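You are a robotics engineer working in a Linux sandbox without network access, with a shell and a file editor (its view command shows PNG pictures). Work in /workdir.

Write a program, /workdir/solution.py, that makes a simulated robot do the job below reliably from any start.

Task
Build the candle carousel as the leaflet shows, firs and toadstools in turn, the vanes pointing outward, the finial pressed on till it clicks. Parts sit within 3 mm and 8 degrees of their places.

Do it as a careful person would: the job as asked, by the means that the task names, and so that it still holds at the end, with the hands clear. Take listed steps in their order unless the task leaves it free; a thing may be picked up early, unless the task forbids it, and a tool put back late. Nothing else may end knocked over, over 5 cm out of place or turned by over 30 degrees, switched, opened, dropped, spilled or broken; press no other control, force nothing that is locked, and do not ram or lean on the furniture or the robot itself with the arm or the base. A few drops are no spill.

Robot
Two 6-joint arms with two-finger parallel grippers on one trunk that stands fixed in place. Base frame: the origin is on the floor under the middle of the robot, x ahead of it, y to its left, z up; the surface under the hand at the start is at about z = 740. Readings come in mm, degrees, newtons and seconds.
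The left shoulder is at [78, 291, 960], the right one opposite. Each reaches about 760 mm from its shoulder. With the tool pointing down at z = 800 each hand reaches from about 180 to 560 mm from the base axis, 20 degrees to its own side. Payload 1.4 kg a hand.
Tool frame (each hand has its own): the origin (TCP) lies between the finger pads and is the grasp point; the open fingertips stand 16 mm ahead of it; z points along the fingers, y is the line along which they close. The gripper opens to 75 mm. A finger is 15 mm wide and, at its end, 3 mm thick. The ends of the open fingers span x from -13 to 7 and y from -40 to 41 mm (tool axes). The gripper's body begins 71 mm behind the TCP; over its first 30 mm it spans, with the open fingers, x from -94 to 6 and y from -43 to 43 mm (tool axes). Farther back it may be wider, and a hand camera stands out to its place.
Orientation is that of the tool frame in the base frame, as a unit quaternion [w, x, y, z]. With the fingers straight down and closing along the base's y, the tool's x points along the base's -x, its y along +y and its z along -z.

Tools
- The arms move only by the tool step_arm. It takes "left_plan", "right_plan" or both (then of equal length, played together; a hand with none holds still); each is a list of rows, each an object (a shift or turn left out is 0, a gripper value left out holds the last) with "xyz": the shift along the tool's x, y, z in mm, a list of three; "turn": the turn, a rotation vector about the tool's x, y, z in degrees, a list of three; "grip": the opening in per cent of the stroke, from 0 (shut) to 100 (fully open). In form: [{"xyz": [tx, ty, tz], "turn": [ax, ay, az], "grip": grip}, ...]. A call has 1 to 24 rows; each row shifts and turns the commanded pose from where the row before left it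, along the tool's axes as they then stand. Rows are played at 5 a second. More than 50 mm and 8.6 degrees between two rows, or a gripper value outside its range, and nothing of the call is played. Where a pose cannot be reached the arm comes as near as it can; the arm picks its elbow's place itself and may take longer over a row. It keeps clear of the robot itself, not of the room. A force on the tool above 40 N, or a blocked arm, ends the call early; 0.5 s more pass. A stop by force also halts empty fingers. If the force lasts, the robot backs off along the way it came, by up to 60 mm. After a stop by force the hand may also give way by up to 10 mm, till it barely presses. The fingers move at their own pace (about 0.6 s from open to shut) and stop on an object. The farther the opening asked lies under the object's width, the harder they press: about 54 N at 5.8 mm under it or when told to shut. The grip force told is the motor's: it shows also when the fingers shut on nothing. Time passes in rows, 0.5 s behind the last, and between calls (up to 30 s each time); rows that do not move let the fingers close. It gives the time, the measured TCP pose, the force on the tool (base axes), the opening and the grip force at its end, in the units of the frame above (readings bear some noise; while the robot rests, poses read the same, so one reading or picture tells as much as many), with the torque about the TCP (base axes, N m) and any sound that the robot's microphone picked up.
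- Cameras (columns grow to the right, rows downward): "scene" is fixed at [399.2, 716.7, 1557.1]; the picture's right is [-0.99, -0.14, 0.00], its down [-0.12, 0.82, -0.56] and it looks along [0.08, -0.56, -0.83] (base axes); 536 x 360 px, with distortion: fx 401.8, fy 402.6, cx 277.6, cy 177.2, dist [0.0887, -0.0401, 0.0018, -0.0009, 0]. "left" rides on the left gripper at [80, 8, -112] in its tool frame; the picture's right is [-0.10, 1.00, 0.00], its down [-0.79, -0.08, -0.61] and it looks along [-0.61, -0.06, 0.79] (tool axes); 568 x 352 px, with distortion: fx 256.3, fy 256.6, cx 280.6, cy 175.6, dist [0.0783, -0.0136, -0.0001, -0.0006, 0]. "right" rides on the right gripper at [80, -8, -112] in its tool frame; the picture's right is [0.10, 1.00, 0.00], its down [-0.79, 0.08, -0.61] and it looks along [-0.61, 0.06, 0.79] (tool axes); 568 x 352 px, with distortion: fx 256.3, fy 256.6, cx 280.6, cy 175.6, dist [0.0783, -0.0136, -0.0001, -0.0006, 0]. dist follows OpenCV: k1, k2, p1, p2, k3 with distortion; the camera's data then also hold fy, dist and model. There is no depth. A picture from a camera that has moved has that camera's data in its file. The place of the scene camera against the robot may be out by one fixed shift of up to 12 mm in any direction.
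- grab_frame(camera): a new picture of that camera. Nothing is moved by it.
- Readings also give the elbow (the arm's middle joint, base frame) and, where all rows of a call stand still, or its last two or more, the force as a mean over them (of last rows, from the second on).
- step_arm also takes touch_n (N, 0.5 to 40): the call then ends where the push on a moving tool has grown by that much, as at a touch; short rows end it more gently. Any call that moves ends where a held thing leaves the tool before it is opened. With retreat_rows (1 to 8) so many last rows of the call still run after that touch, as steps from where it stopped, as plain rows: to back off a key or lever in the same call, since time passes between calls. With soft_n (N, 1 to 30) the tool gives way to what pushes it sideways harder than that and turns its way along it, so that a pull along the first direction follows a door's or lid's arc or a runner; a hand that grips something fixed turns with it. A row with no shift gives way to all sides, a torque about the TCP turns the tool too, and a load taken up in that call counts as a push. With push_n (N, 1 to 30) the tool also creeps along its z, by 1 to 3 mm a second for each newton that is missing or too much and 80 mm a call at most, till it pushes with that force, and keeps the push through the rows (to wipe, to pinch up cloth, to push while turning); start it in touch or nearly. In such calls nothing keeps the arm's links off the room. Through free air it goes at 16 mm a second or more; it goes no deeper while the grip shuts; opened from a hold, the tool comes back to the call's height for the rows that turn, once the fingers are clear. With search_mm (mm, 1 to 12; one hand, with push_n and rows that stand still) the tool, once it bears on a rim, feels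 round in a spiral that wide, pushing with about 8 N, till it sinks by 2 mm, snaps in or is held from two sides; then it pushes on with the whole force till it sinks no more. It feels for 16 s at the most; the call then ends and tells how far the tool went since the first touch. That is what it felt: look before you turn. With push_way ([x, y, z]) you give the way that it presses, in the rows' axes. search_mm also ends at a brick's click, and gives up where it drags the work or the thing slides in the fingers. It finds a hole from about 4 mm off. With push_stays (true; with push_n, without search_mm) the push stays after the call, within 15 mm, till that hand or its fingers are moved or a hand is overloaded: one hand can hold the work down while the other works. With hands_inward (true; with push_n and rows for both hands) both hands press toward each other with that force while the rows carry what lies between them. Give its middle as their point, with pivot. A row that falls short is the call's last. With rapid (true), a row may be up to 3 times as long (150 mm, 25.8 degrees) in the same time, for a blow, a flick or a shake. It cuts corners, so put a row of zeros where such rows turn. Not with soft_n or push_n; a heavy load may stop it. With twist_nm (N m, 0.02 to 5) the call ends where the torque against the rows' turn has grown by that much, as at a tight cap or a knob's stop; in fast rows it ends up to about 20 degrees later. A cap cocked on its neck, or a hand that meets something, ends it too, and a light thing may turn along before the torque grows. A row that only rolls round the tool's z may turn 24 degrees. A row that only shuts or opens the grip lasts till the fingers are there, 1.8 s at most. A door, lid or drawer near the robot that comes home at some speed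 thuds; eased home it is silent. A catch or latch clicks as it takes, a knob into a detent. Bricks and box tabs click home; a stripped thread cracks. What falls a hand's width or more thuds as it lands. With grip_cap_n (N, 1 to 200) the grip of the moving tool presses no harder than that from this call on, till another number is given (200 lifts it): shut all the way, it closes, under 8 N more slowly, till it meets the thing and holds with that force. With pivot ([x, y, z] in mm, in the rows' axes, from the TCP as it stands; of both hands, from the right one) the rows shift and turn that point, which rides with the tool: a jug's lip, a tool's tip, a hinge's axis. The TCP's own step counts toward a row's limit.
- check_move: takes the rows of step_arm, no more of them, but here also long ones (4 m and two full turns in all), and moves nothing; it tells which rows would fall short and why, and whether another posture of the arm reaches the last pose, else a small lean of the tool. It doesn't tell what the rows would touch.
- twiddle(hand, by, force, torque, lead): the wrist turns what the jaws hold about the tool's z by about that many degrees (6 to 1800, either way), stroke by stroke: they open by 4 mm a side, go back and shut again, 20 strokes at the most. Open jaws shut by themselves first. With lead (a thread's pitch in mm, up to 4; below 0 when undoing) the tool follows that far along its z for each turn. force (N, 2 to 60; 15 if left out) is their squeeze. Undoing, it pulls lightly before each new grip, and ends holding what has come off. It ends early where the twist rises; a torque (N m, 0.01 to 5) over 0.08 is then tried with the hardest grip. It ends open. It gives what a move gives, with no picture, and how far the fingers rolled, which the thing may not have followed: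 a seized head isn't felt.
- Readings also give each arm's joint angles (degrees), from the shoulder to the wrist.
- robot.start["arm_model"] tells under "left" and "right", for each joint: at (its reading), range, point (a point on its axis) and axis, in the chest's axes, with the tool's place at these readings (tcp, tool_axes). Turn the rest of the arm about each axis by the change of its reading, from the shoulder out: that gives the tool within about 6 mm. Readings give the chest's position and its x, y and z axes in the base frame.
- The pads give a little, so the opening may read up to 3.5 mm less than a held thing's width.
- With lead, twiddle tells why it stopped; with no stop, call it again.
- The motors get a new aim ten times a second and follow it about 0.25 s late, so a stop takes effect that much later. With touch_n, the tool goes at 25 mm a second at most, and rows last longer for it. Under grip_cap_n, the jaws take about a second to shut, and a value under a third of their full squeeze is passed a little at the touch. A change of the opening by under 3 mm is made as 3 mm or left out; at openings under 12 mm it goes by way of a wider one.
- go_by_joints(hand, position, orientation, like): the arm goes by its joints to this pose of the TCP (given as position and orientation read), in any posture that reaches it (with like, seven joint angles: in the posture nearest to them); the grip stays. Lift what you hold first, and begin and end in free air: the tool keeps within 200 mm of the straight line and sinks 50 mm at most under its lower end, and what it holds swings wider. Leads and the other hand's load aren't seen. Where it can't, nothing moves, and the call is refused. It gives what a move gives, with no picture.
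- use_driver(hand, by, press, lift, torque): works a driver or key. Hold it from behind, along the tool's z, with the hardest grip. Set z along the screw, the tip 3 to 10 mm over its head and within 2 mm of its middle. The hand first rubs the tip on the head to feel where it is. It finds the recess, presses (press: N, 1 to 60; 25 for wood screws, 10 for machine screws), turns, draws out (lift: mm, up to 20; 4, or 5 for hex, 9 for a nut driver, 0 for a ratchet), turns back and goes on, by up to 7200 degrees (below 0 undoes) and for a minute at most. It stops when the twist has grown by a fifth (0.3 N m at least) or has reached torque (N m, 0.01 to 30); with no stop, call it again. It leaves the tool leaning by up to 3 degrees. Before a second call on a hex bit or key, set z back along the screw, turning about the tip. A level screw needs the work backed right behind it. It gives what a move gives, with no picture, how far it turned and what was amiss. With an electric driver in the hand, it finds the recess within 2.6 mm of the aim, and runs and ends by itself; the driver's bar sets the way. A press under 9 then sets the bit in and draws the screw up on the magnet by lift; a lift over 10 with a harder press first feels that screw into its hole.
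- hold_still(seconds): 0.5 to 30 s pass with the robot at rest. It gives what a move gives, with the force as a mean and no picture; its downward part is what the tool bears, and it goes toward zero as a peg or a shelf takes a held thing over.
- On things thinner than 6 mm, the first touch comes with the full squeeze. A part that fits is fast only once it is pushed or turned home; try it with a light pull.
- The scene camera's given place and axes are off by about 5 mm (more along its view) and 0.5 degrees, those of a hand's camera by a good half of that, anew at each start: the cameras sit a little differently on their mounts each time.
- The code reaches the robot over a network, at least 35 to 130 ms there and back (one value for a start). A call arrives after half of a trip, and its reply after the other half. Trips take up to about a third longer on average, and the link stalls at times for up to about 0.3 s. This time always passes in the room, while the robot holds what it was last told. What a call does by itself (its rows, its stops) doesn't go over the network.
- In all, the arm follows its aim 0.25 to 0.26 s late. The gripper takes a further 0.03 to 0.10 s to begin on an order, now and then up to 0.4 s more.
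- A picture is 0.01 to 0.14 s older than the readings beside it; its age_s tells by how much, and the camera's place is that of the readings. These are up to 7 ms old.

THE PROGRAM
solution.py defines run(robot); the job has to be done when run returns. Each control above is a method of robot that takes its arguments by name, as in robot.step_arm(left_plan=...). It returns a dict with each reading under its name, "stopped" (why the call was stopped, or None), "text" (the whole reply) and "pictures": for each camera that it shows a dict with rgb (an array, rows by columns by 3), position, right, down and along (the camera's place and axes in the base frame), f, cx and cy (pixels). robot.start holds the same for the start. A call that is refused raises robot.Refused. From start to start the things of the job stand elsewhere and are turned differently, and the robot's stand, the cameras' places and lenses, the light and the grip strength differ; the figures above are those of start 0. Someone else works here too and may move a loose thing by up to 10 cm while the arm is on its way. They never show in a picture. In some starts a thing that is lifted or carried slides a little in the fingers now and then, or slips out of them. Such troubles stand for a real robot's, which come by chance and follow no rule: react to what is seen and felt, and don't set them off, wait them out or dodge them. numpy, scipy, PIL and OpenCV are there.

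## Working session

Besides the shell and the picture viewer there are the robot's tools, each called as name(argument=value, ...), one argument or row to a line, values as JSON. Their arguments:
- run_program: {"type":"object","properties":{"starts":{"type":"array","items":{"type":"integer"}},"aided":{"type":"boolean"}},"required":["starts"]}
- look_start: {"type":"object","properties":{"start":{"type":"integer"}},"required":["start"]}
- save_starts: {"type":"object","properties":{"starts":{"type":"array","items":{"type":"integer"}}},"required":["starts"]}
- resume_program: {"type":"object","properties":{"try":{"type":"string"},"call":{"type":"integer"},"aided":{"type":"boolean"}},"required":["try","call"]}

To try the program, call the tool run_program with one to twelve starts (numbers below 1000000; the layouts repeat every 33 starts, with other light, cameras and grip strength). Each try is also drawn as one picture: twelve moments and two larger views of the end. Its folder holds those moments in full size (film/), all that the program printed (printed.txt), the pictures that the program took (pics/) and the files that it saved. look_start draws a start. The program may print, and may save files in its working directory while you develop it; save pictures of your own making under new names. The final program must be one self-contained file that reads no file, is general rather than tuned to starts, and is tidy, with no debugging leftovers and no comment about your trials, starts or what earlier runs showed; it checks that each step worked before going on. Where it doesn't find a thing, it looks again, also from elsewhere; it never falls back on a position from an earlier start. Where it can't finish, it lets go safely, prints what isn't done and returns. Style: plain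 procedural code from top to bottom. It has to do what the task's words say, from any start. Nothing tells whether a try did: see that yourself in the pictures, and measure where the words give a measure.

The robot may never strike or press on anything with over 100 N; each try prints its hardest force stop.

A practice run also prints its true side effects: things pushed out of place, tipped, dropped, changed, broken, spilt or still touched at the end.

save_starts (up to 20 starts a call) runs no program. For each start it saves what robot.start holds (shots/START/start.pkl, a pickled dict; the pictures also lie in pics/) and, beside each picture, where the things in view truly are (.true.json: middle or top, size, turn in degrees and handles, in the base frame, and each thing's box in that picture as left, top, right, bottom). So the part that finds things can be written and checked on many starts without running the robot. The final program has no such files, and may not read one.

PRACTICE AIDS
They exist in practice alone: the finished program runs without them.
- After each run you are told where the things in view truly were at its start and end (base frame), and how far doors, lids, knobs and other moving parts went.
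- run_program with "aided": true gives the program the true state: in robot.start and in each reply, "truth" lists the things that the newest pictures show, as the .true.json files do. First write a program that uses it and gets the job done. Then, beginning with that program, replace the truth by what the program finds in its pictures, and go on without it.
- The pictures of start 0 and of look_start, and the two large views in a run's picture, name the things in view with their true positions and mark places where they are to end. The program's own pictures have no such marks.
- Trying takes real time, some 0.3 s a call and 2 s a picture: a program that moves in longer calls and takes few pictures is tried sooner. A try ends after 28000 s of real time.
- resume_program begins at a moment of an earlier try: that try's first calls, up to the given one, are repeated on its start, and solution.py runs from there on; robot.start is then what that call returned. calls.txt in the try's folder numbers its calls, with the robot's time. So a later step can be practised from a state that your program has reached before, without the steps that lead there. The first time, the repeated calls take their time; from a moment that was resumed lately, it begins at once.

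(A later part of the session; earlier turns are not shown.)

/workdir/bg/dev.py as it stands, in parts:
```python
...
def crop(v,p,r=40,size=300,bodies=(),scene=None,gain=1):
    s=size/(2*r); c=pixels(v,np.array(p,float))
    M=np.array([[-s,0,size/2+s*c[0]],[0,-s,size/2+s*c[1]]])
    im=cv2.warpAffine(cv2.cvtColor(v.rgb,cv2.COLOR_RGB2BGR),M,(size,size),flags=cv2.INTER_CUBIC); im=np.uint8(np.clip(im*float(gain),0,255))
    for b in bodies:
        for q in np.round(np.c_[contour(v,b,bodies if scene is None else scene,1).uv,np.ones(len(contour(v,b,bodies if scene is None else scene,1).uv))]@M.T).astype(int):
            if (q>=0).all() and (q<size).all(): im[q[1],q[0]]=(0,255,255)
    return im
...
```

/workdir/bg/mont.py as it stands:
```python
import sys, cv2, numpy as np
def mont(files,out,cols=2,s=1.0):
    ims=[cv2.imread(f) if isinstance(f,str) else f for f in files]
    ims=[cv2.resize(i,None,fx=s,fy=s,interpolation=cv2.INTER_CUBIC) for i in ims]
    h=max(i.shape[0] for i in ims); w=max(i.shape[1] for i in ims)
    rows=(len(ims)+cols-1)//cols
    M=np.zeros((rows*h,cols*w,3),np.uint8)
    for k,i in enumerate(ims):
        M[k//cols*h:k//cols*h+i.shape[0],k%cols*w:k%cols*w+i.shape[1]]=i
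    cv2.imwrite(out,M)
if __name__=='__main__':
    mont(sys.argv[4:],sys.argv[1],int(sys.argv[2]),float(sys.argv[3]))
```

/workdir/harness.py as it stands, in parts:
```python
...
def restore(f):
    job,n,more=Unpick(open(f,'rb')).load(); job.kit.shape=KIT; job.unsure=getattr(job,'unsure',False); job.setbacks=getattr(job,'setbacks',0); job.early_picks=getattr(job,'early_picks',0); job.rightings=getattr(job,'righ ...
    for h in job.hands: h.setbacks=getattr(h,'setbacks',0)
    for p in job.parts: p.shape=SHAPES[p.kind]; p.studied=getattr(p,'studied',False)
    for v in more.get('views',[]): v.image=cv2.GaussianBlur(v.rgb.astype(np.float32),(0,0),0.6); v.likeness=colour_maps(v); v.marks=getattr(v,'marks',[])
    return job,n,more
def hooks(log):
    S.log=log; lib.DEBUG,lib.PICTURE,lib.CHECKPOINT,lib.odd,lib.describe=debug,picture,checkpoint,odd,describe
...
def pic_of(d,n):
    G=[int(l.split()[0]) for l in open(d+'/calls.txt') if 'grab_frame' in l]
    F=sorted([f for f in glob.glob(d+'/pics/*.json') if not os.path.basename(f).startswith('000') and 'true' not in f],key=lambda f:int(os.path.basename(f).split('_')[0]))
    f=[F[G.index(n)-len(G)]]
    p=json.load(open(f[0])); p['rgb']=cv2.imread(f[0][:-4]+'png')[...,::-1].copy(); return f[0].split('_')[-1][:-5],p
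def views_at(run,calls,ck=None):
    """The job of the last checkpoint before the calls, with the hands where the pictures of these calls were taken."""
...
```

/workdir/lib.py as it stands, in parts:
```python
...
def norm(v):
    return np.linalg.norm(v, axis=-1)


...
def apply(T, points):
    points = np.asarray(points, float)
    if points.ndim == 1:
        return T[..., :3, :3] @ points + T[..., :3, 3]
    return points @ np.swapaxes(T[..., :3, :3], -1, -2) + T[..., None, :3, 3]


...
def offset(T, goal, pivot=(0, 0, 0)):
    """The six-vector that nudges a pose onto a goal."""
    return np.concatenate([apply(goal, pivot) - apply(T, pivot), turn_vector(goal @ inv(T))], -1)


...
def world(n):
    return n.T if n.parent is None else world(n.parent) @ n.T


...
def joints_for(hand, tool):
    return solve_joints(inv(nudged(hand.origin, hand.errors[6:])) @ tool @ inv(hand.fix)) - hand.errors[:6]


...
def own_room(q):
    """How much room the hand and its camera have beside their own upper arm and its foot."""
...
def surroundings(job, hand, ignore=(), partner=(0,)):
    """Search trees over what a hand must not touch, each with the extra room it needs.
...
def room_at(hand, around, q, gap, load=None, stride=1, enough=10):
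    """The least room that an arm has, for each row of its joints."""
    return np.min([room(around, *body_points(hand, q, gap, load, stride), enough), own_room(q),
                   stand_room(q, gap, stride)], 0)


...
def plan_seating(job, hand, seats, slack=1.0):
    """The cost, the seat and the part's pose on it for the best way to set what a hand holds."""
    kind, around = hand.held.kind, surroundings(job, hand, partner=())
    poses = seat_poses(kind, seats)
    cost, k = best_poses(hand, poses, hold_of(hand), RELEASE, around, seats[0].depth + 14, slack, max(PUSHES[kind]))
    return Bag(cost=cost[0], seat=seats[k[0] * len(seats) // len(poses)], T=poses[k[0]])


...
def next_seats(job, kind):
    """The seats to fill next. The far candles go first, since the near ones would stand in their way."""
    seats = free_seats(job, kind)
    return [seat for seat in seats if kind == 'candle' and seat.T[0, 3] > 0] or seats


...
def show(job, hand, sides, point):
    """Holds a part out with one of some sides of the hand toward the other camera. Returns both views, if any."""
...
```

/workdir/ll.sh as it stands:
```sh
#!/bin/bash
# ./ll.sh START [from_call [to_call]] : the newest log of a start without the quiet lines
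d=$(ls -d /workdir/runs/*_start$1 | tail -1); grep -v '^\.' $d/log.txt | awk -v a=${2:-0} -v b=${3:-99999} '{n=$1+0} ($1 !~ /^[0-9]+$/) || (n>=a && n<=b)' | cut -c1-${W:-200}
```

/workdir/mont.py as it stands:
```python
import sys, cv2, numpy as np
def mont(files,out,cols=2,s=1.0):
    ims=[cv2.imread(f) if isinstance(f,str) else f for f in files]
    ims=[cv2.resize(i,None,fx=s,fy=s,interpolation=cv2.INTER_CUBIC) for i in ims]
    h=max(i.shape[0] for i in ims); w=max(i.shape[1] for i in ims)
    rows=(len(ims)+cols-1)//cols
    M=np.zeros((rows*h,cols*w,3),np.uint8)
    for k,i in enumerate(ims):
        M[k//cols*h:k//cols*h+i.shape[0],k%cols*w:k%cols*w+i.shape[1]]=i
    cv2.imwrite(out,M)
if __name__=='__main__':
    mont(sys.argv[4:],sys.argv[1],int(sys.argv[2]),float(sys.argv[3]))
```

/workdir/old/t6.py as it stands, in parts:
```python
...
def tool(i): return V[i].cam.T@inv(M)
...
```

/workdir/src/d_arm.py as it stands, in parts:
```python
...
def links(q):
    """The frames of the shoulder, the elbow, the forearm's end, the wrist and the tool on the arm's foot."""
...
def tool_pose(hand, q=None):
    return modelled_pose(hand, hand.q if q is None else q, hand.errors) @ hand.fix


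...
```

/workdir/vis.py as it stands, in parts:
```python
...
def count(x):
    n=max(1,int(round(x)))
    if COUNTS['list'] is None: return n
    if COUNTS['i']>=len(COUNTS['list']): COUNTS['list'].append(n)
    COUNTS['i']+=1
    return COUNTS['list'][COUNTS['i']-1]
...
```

View /workdir/v/a.png

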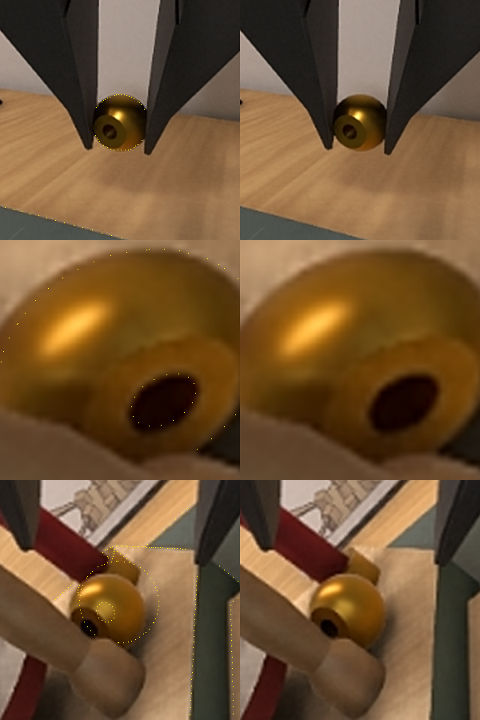

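```bash
cd /workdir; cat src/d_arm.py | sed -n 1,46p; cat > t.py <<'E'
from harness import *
hooks(sys.stdout)
for f in ('sb0266','sb0268'):
    job,n,more=restore(f'runs/034_start207/{f}.pkl'); h=job.hands[0]
    print(h.q,h.aim,tool_pose(h)[:3,3],room_at(h,surroundings(job,h),h.q[None],h.gap),own_room(h.q[None]))
    J=offset(links(h.q)[-1],links(h.q+0.01*np.eye(6))[-1])*100; J[:,:3]*=180/np.pi/1000
    print(np.linalg.svd(J)[1], np.linalg.norm(np.linalg.inv(J)[:3],axis=0))
E
python3 t.py; grep -h " STOP " runs/0{2[4-9],3[0-4]}_*/log.txt | cut -c1-110 | awk '{$1="";$3="";$7="";print}' | cut -c1-75| sort | uniq -c; grep -l "held thing left" runs/0{2[4-9],3[0-4]}_*/log.txt | wc -l; ls -d runs/0{2[4-9],3[0-4]}_* | wc -l
```

```text
# ---------------------------------------------------------------- the arms
# Joints are counted from the pose with the upper arm upright and the rest pointing straight ahead.

JOINT_LIMITS = np.array([(-115, 115), (-75, 110), (-60, 79), (-83, 83), (-72, 72), (-112, 112)])
UPPER_ARM, FOREARM, WRIST_LINK = 264.0, np.array([245.0, 0, 60]), 74.0
FLANGE = at(166.3, 0, -44) @ spin(90, Y)


def links(q):
    """The frames of the shoulder, the elbow, the forearm's end, the wrist and the tool on the arm's foot."""
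    shoulder = spin(q[..., 0]) @ at(20, 0) @ spin(q[..., 1], Y)
    elbow = shoulder @ at(0, 0, UPPER_ARM) @ spin(q[..., 2], Y)
    end = elbow @ frame(FOREARM) @ spin(q[..., 3], Y)
    wrist = end @ at(WRIST_LINK, 0) @ spin(q[..., 4])
    return shoulder, elbow, end, wrist, wrist @ spin(q[..., 5], X) @ FLANGE


def solve_joints(tool):
    """The joint angles for poses of the tool on the arm's foot; NaN where the arm is too short."""
    wrist = tool @ inv(FLANGE)
    x, y, z = np.moveaxis(wrist[..., :3, 3], -1, 0)
    heading = np.arctan2(y, x)
    R = spin(-np.degrees(heading)) @ wrist
    slope = np.arctan2(-R[..., 2, 0], R[..., 0, 0])
    out, up = np.hypot(x, y) - 20 - WRIST_LINK * np.cos(slope), z + WRIST_LINK * np.sin(slope)
    length = norm(FOREARM)
    with np.errstate(invalid='ignore'):
        bend = np.arccos((out ** 2 + up ** 2 - UPPER_ARM ** 2 - length ** 2) / (2 * UPPER_ARM * length))
    lean = np.arctan2(out, up) - np.arctan2(length * np.sin(bend), UPPER_ARM + length * np.cos(bend))
    elbow = bend - np.arctan2(FOREARM[0], FOREARM[2])
    return np.degrees(np.stack([heading, lean, elbow, slope - lean - elbow, np.arcsin(np.clip(R[..., 1, 0], -1, 1)),
                                np.arctan2(-R[..., 1, 2], R[..., 1, 1])], -1))


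def joint_room(q):
    """How many degrees the tightest joint has left; below zero where the pose is out of reach."""
    return np.nan_to_num(np.minimum(q - JOINT_LIMITS[:, 0], JOINT_LIMITS[:, 1] - q).min(-1), nan=-99)


def read_pose(reply, name):
    w, x, y, z = reply[name + '_orientation']
    return frame(reply[name + '_position'], Rotation.from_quat([x, y, z, w]).as_matrix())


[-20.42  68.95 -60.02  69.4   -5.29 -36.93] [-20.46  71.04 -63.47  74.21  -4.98 -36.87] [ 47.53 -29.7   79.86] [10.] [143.35]
[1.83 1.47 1.01 0.36 0.35 0.03] [ 1.88 13.56 27.47 14.2   0.38  1.85]
[-20.36  69.43 -59.21  70.18  -5.36 -36.97] [-20.43  70.53 -59.    71.11  -5.37 -36.94] [ 46.87 -29.36  74.56] [9.67] [141.18]
[1.82 1.46 1.01 0.36 0.35 0.03] [ 1.88 12.93 26.18 13.54  0.31  1.86]
      1  STOP  None ["left hand  of reach, approached as far as the arm can: row 19
      5  STOP  None ["left hand  of reach, approached as far as the arm can: row 2 
      1  STOP  None ["left hand  of reach, approached as far as the arm can: row 21
      5  STOP  None ["left hand  of reach, approached as far as the arm can: row 3 
      1  STOP  None ['left hand  of reach, approached as far as the arm can: row 2 
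      2  STOP  stopped in row  (left hand): the force on the tool passed its limit 
      3  STOP  stopped in row  (left hand): the held thing left the tool; the comma
      1  STOP  stopped in row  (right hand): the arm was blocked (hand on something
      1  STOP  stopped in row  (right hand): the arm was blocked; the commanded pos
      2  STOP  stopped in row  (right hand): the force on the tool passed its limit
      4  STOP  stopped in row  (right hand): the held thing left the tool; the comm
7
46
```

```bash
cd /workdir; for f in $(grep -l "held thing left" runs/0{2[4-9],3[0-4]}_*/log.txt); do echo "== $f"; grep -v '^\.' $f | grep -E "fetch|deliver|reached|STOP| swap | hold " | grep -B5 "held thing left" | cut -c1-125 | grep -v "^--" | tail -13; done
```

```text
== runs/025_start91/log.txt
 972 hold beam [(0.82)] 128 16.6 [-0. -0.1 0.5 -0.5 0.1 0.5]
 973 hold beam [(0.82)] 128 16.6 [-0.1 -0. 0.2 -0.1 -0. -0. ]
 973 deliver beam left 16.5 None
 974 hold beam [(0.83)] 128 16.6 [-0. 0. 0.1 0.1 -0. -0. ]
 974 deliver beam left 33.3 None
 975 STOP left stopped in row 17 (left hand): the held thing left the tool; the commanded pose is now the measured one ['hear
== runs/026_start124/log.txt
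 739 fetch vane right 6 11.0 5 at[5. 0. 31.16] w11.6 tilt30 [69. -200. 14.] 0 34
 753 reached vane 0.6 [0.4 -0.4 -0.8]
 756 hold vane [(0.24)] 60 12.2 [-0.4 0.8 0.3 1. 0.7 -4.1]
 757 hold vane [(0.71)] 62 12.2 [-0.1 0.1 0.5 0.6 -1. 0.5]
 757 deliver vane right 13.5 13.5 None
 758 STOP right stopped in row 17 (right hand): the held thing left the tool; the commanded pose is now the measured one ['he
== runs/026_start130/log.txt
 1016 fetch hub left 0 1.0 16 at[1.2 3.29 39.06] w12 tilt30 [-195. -170. 24.] 0 22
 1033 reached hub 0 [-2.6 -1. -2.4]
 1036 hold hub [(0.74)] 359 8.7 [1.4 -0.3 -0.3 2.9 -0.1 4.8]
 1037 hold hub [(0.74)] 357 8.7 [-0. 0. 0. -0. -0. -0.]
 1037 deliver hub left 0.2 0.2 None
 1039 STOP right stopped in row 1 (left hand): the held thing left the tool; the commanded pose is now the measured one ['sto
== runs/029_start140/log.txt
 1066 reached vane 0 [1.1 2.1 -2.4]
 1069 hold vane [(0.13)] 217 19.5 3 [0.5 -0.6 2.8 0.7 -1.3 -2.2]
 1070 hold vane [(0.31)] 245 19.5 1 [0.5 0.4 -0.1 -0.6 -1.4 -1.1]
 1075 hold vane [(0.25), (0.17)] 423 19.5 1 [1.2 0.1 -2. -1.5 -1.7 -0.7]
 1075 hold vane [(0.3), (0.2)] 429 19.5 0 [0.2 0. -0.3 -0.3 -0.4 -0.2]
 1076 STOP left stopped in row 1 (right hand): the held thing left the tool; the commanded pose is now the measured one ['hea
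== runs/030_start168/log.txt
 656 deliver beam left 6.0 6.0 None
 662 hold beam [(0.81), (0.83)] 267 16.8 0 [-0.4 -0.1 0.7 -0.2 -0.2 0.1]
 662 hold beam [(0.82), (0.84)] 267 16.8 0 [-0. -0. 0.1 -0.2 -0.1 0. ]
 708 fetch hub left 0 0.0 14 at[2.36 1.98 42.46] w11.8 tilt20 [-173. -177. 24.] 0 34
 723 reached hub 0.7 [0.5 0.9 0.2]
 725 STOP left stopped in row 12 (left hand): the held thing left the tool; the commanded pose is now the measured one ['stop
== runs/034_start199/log.txt
 1333 fetch finial right 5 2.0 44 at[4.13 -4.92 17.26] w24 tilt40 [-95. -420. 3.] 0
 1346 reached finial 0.7 [-0.2 0.7 -0.3]
 1349 hold finial [(0.75)] 35 21.9 0 [-2.7 -0.1 -3.7 -0. -2.3 0. ]
 1350 hold finial [(0.79)] 36 21.9 0 [0.5 -0.1 -0.8 -0. -0.3 0.1]
 1351 deliver finial right inf None (64, 'at[-6.43 4.92 15.47] w24 tilt54')
 1353 STOP right stopped in row 22 (right hand): the held thing left the tool; the commanded pose is now the measured one ['h
== runs/034_start204/log.txt
 822 fetch vane right 8 12.0 139 at[60.61 -3.35 27.28] w36.0 tilt27 [-63. -320. 15.] 0
 841 reached vane 0 [0.2 0.4 -2.2]
 844 hold vane [(0.71)] 202 34.5 0 [0.6 -0.1 1.2 -0.5 0.7 0.4]
 845 hold vane [(0.71)] 201 34.5 0 [-0.1 -0. 0.3 -0.2 -0.2 -0.1]
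 845 deliver vane right 3.8 None None
 846 STOP right stopped in row 4 (right hand): the held thing left the tool; the commanded pose is now the measured one ['sto
```

```bash
cd /workdir; cat > t.py <<'E'
from harness import *
hooks(sys.stdout)
job,n,more=restore(f'runs/034_start207/ck0238.pkl'); h=job.hands[0]
s=plan_seating(job,h,next_seats(job,'fir')); print(s.cost,s.T[:3,3],joints_for(h,s.T@inv(h.held.T)))
job,n,more=restore(f'runs/034_start207/sb0266.pkl'); h=job.hands[0]
s=plan_seating(job,h,next_seats(job,'fir'),3); print(s.cost,s.T[:3,3],joints_for(h,s.T@inv(h.held.T)),world(h.held)[:3,3])
job,n,more=restore(f'runs/034_start199/sb1407.pkl'); h=job.hands[1]
print(h.q,h.aim,tool_pose(h),room_at(h,surroundings(job,h),h.q[None],h.gap),own_room(h.q[None]))
E
python3 t.py; awk '$2>=239 && $2<=266' runs/034_start207/log.txt | grep -v look | cut -c1-150;  awk '$2>=1395 && $2<=1407' runs/034_start199/log.txt | cut -c1-150; grep -E "^140[0-9] " runs/034_start199/texts.txt | cut -c1-130
```

```text
2.2717678668109693 [ 26.06 -19.58  35.27] [-20.83  60.42 -38.99  60.65  -3.55 -36.84]
28.64534585056842 [ 26.85 -20.35  33.06] [-29.66  64.11 -45.96  69.7   -3.05  64.31] [ 49.73 -32.04  51.97]
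[ 14.77  54.21  15.49 -35.11  19.55  75.66] [ 14.77  53.68  15.6  -34.69  19.55  75.67] [[ -0.63   0.31   0.71  14.07]
 [  0.77   0.33   0.54 -86.36]
 [ -0.06   0.89  -0.45  45.29]
 [  0.     0.     0.     1.  ]] [-1.53] [299.52]
. 239 route 0.25 True [13. 6.5] 3 1 4
. 240 route 0.25 False [15. 14.1] 1 1 1
. 243 spin turntable 0.0 [0.56] 0.56
. 266 lift 18.270953825876312 [10. -4.4 11.6] [-22.2 8.2 -2.1]
. 266 route 0.25 False [10.6 15. ] 1 1 1
. 1395 look right [((0.73), 790)] [-1.4 0.2 1.7 -0. 0. 0.6]
. 1396 route 0.25 False [15. 9.2] 1 2 1
. 1398 look right [((0.72), 637)] [1.9 -1.7 1.6 -0.1 0.2 -0.2]
. 1401 look right [((0.71), 669)] [0.3 -0.6 -0.4 0. 0.1 0.1]
. 1401 reach [-1. 1.9 1. ]
. 1402 TRUE tur[-0.2 0. 83. ]/0 pil[-0.2 -67. 65. ]/0 pil[0.8 68. 65. ]/0 bea[-0.2 1. 117. ]/180 hub[-0.2 0. 162. ]/1
. 1403 TRUE tur[-0.5 -0.5 83. ]/0 pil[0.5 -67.5 65. ]/0 pil[0.5 68.5 65. ]/0 bea[0.5 0.5 118. ]/180 hub[-0.5 -0.5 162. ]/0
. 1404 look right [((0.68), 570)] [0.3 -0.2 0.4 0.3 -0.1 -0.3]
. 1404 reach [-4.8 10.5 -3.5]
. 1405 TRUE tur[-0.2 -0.5 83. ]/1 pil[-3.2 -67.5 65. ]/4 pil[1.8 68.5 65. ]/2 bea[-1.2 0.5 118. ]/179 hub[-1.2 0.5 162. ]/1
. 1406 TRUE tur[0.5 -0.5 83. ]/0 pil[0.5 -67.5 65. ]/0 pil[0.5 68.5 65. ]/0 bea[0.5 0.5 118. ]/180 hub[-0.5 -0.5 162. ]/0
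. 1407 route 0.25 True [-1.4 15. ] 4 1 1
1400 step_arm ('right_plan', 24) 2689.3 37.6 38.0 [0.2, 0.0, -0.2] [1.0, 0.1, 0.4] []
1402 step_arm ('right_plan', 2) 2690.5 37.6 38.0 [0.5, -0.3, -0.6] [1.5, 0.9, -1.3] []
1403 step_arm ('right_plan', 24) 2695.9 37.6 37.8 [0.2, -0.7, 0.4] [-1.3, -2.0, 2.9] []
1405 step_arm ('right_plan', 5) 2697.7 37.6 38.0 [1.4, 0.1, 0.6] [2.7, 0.5, -1.0] []
1406 step_arm ('right_plan', 24) 2703.2 37.6 38.0 [0.2, -0.6, -0.7] [-0.2, 0.5, -0.6] ['stopped in row 24 (right hand): the force 
1407 go_by_joints 2704.0 37.6 38.0 [0.0, 0.7, -0.7] [2.1, 0.5, -0.9] []
1408 step_arm ('right_plan', 24) 2710.3 37.6 38.0 [-0.1, -0.1, 0.5] [-0.4, 0.2, -1.8] []
1409 step_arm ('right_plan', 5) 2711.8 37.6 38.0 [-0.5, -0.4, -0.8] [-0.4, 0.9, -1.5] []
```

```bash
cd /workdir; cat > t.py <<'E'
from harness import *
hooks(open('/dev/null','w'))
run='runs/034_start207'
ims=[]
for l in open(run+'/calls.txt'):
    n=int(l.split()[0])
    if 241<n<267 and 'grab' in l:
        name,p=pic_of(run,n)
        job,V=views_at(run,[n],'ck0238.pkl'); h=V[0].hand
        if name=='left': print(n,h.q,apply(V[0].tool.T@h.held.T,(0,0,0)))
        if n in(245,246,260,261,256,257): ims.append(crop(V[0],(27,-20,60),110,400))
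show(ims,3)
E
python3 t.py; grep -E "^2(4[0-9]|5[0-9]|6[0-3]) " runs/034_start207/texts.txt | cut -c1-130
```

```text
243 [-20.65  61.04 -43.96  66.89  -4.11 -36.67] [ 16.2  -14.65  51.01]
245 [-20.71  60.62 -40.97  62.61  -4.25 -36.51] [ 21.75 -18.72  42.2 ]
249 [-20.76  63.32 -49.16  67.8   -4.31 -36.67] [ 26.79 -22.11  55.33]
252 [-20.76  64.63 -49.02  67.62  -3.84 -36.72] [ 24.68 -18.68  43.83]
256 [-20.81  65.28 -49.91  68.28  -3.98 -36.81] [ 30.52 -22.76  42.98]
260 [-20.87  66.66 -52.62  69.91  -3.66 -36.96] [ 31.93 -22.86  42.96]
266 [-20.54  68.11 -57.89  68.54  -5.25 -37.02] [ 55.81 -35.1   52.84]
240 step_arm ('left_plan', 23) 493.2 22.9 45.5 [5.8, -1.8, 0.3] [0.0, -0.4, -2.0] []
241 step_arm ('right_plan', 23) 498.6 22.9 45.5 [6.4, -2.4, -0.1] [-2.7, -1.9, 1.1] []
244 step_arm ('left_plan', 24) 505.0 22.9 45.5 [1.6, -0.4, 1.2] [-1.2, -0.5, 1.1] []
247 step_arm ('left_plan', 3) 506.8 22.9 45.5 [-6.5, 2.3, -0.2] [-2.5, -1.5, 0.5] []
248 step_arm ('left_plan', 24) 512.2 22.9 45.5 [-1.1, 0.9, 0.4] [-1.8, 0.2, 1.3] []
251 step_arm ('left_plan', 24) 518.0 22.9 45.5 [0.2, -0.2, -0.1] [-1.2, -1.4, 0.6] []
254 step_arm ('left_plan', 2) 519.4 22.9 45.5 [1.5, -0.4, -0.2] [-1.4, -0.2, 0.1] []
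255 step_arm ('left_plan', 24) 524.8 22.9 45.5 [-3.2, 0.9, 0.3] [0.0, -0.5, 0.5] []
258 step_arm ('left_plan', 3) 526.3 22.9 45.5 [-1.3, 1.8, -1.3] [-1.1, -1.7, 0.8] []
259 step_arm ('left_plan', 24) 531.7 22.9 45.5 [-5.6, 1.4, -0.6] [-0.5, 0.1, -0.3] []
262 step_arm ('left_plan', 3) 533.5 22.9 45.5 [-7.8, 3.5, -2.0] [-1.9, -1.2, -0.2] []
263 step_arm ('left_plan', 24) 535.9 22.9 45.5 [3.4, -0.1, 1.8] [0.5, 0.3, -0.2] ['stopped in row 10 (left hand): the force on the
```

View /workdir/v/a.png

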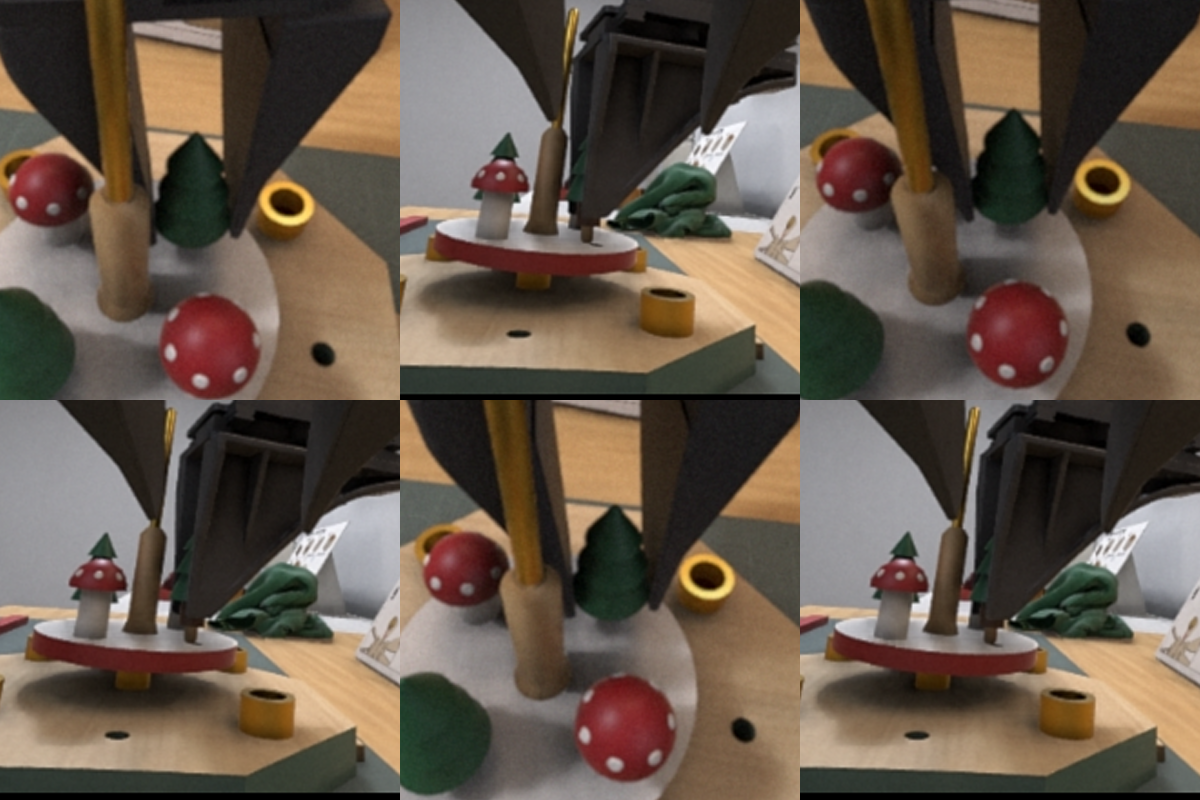

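```bash
cd /workdir; cat > t.py <<'E'
import glob,re,numpy as np
for f in sorted(glob.glob('runs/029_*/log.txt')+glob.glob('runs/03[04]_*/log.txt')):
    out=[]; prev=''; kind=''
    for l in open(f):
        w=l.replace('. ','',1).split() if l.startswith('.') else l.split()
        if len(w)<3: continue
        if w[1] in('reached','deliver','swap','entry','pushed','line_up'): prev=w[1]
        if w[1]=='hold': kind=w[2]; single=l.count('(')==1
        if w[1] in('hold','find_held'):
            v=np.array(l[l.rindex('[')+1:l.rindex(']')].split(),float)
            if single and (np.linalg.norm(v[:3])>3 or np.linalg.norm(v[3:])>8) and kind!='vane': out.append(f'{w[0]} {kind} {prev} {v}')
    print(f[5:17],'; '.join(out)[:400])
E
python3 t.py
```

```text
029_start134 
029_start135 1107 finial reached [-2.9 -0.1 -2.1 -0.1 -2.7  0.3]
029_start140 
029_start148 
029_start157 
029_start161 243 fir reached [  1.4   1.6   2.3  15.6 -10.5 -11.8]
029_start163 536 candle reached [ 2.4 -0.3  2.4 -0.7 -1.3  1.5]
030_start168 
030_start172 
030_start173 
030_start177 329 toadstool reached [  8.8   0.8   1.7  15.1   5.  -10.8]
030_start181 
030_start190 
030_start194 
034_start198 
034_start199 1349 finial reached [-2.7 -0.1 -3.7 -0.  -2.3  0. ]
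034_start202 366 fir reached [ 4.1 -0.1  0.   0.5  3.8 -1.4]
034_start203 
034_start204 
034_start205 
034_start207 
```

```bash
cd /workdir; W=200 ./ll.sh 203 940 1400 | grep -E "fetch|before|SETBACK|weak|gap|reached|turn "; ls runs/034_start203/*{gone,moved}* runs/034_start198/*{gone,moved}* 2>/dev/null; W=200 ./ll.sh 198 960 1000 | grep -E "fetch|before|SETBACK|weak|gap|reached|turn |hole"
```

```text
 951 reached vane 0.6 [-1.1 -0.9 -0.5]
 975 fetch vane right 2 37.0 12 at[-6.43 0. 30.16] w11.6 tilt40 [-121. -408. 2.] 30
 979 before vane 0.24 138 False [-1. -1.2 -0.3 -0.3 5.7 -2.2]
 979 SETBACK the vane is not where it was
 987 fetch vane right 17 12.0 98 at[54.93 -3.59 27.77] w36.0 tilt46 [3. -320. 15.] 0
 990 before vane 0.27 185 False [-0.5 -0. 0.7 -8.2 -0.4 -1.4]
 990 weak vane 0.32 165
 990 weak vane 0.21 200
 990 SETBACK the vane is not where it was
 999 fetch vane right 3 37.0 14 at[-8.66 0. 27.5 ] w11.6 tilt60 [-120. -409. 2.] 34
 1002 before vane 0.57 80 False [-0.3 0.4 -1.1 -0.5 0.3 -1.8]
 1002 weak finial 0.12 55
 1017 reached vane 0 [-0.1 -0.3 -1.5]
 1098 fetch vane right 7 37.0 415 at[8.03 0. -3.58] w5.9 tilt140 [70. -432. 1.] 155
 1102 before vane 0.77 205 False [1.1 -0.1 -0.2 -0.5 -0.8 1.5]
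 1111 reached vane 0.7 [0.3 -0.1 0.6]
 1112 gap 10.5 5.9
 1114 SETBACK the fingers did not close well on the vane
 1123 fetch vane right 18 41.0 None at[24.86 -1.62 25.72] w25.697668762144865 tilt28 [2. -320. 15.] 0
 1126 before vane 0.07 168 False [-0.5 0.6 -0.3 -2.4 -2. 6.1]
 1126 SETBACK the vane is not where it was
 1134 fetch vane right 20 40.0 None at[23.53 -2.38 24.42] w25.464953617530284 tilt36 [2. -320. 15.] 0
 1138 before vane 0.1 161 False [-0.6 -0.1 -0.4 -2. -2. 7.2]
 1138 SETBACK the vane is not where it was
 1146 fetch vane right 19 40.0 None at[24.91 -2.33 27.2 ] w25.692845141739753 tilt23 [2. -320. 15.] 0
 1149 before vane 0.75 184 True [0.1 -0.1 -0.2 1.8 0.4 0.8]
 1155 reached vane 0.9 [0.1 -0.7 -1.1]
 1174 reached vane 0.9 [0. 1.1 -0.5]
 1228 fetch vane right 22 inf 415 at[8.03 0. -3.58] w5.9 tilt140 [87. -425. 1.] 154
 1228 turn hub -60.0 left 6 [-6.6 -3.8 50.4] 50.0
 1238 reached hub 0.9 [1.2 -1.3 -0.9]
 1245 fetch vane right 27 75.0 None at[6.93 4.5 0.41] w12.04299250236556 tilt129 [87. -425. 1.] 154
 1245 turn hub -60.0 left 6 [-0. -7.7 50.4] 50.0
 1257 reached hub 0.7 [0.4 -2.2 -0.7]
 1264 fetch vane right 29 43.0 None at[6.83 3.65 -0.77] w12.892896378201332 tilt131 [87. -425. 1.] 154
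 1268 before vane 0.32 209 False [-0.1 -1. 0.1 1.5 7.1 -5. ]
 1268 SETBACK the vane is not where it was
 1276 fetch vane right 20 44.0 415 at[8.03 0. -3.58] w5.9 tilt140 [88. -425. -0.] 155
 1279 before vane 0.78 209 True [-0.1 -0. 0.4 0.5 -0.9 0.3]
 1288 reached vane 0.7 [0.8 0.8 -0.8]
 1315 reached vane 0.6 [-1.3 -1.1 1.1]
 1361 fetch finial right 6 2.0 46 at[2.62 7.2 16.03] w24 tilt50 [-200. -341. 11.] 0
 1365 before finial 0.12 43 False [-0.1 -0.4 0.7 -0. 0.2 0. ]
 1365 SETBACK the finial is not where it was
 1384 fetch finial right 8 2.0 46 at[2.62 7.2 16.03] w24 tilt50 [-200. -340. 10.] 0
 1387 before finial 0.78 46 True [0.1 0.2 0.3 0.1 0. 0. ]
 1393 reached finial 0.9 [-0.5 0. -0.9]
runs/034_start198/dbg0983_gone.png
runs/034_start203/dbg0979_gone.png
runs/034_start203/dbg0990_gone.png
runs/034_start203/dbg0990_moved.png
runs/034_start203/dbg1002_moved.png
runs/034_start203/dbg1126_gone.png
runs/034_start203/dbg1138_gone.png
runs/034_start203/dbg1268_gone.png
runs/034_start203/dbg1365_gone.png
 969 hole 1.05 148.0 34.0 32.0
 971 hole 1.25 159.0 30.0 21.0
 973 hole 1.6 173.0 43.0 7.0
 975 hole 1.46 172.0 28.0 8.0
 977 hole 0.05 160.0 38.0 20.0
 977 fetch finial left 2 1.0 40 at[-3.37 -0.59 19. ] w24 tilt20 [-152. -266. 11.] 0
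 983 before finial 0.0 51 True [-0. 0. -0. 0. 0. -0.]
 983 SETBACK the finial is not where it was
 995 hole 1.17 150.0 33.0 30.0
 997 hole 1.25 152.0 31.0 28.0
 999 hole 1.38 178.0 41.0 2.0
```

```bash
cd /workdir; python3 mont.py v/a.png 3 0.8 runs/034_start203/*{gone,moved}*.png runs/034_start198/*gone*.png 2>&1 | tail -1; grep TRUE runs/034_start203/log.txt | head -3 | cut -c1-150; python3 - <<'E'
import json,glob,os
d='/workdir/runs/034_start203/pics/'
F=sorted(glob.glob(d+'*true*')); print(len(F),F[:2])
E
```

```text
. 716 TRUE tur[0.2 -0.5 83. ]/0 pil[0.2 67.5 65. ]/0 pil[0.2 -68.5 65. ]/0 bea[-38.8 -0.5 213. ]/151
. 717 TRUE tur[0.2 -0.5 83. ]/0 pil[0.2 67.5 65. ]/0 pil[0.2 -68.5 65. ]/0 bea[0.2 5.5 182. ]/179
. 730 TRUE tur[0.2 -0.5 83. ]/0 pil[0.2 67.5 65. ]/0 pil[0.2 -68.5 65. ]/0 bea[18.2 -54.5 233. ]/24
0 []
```

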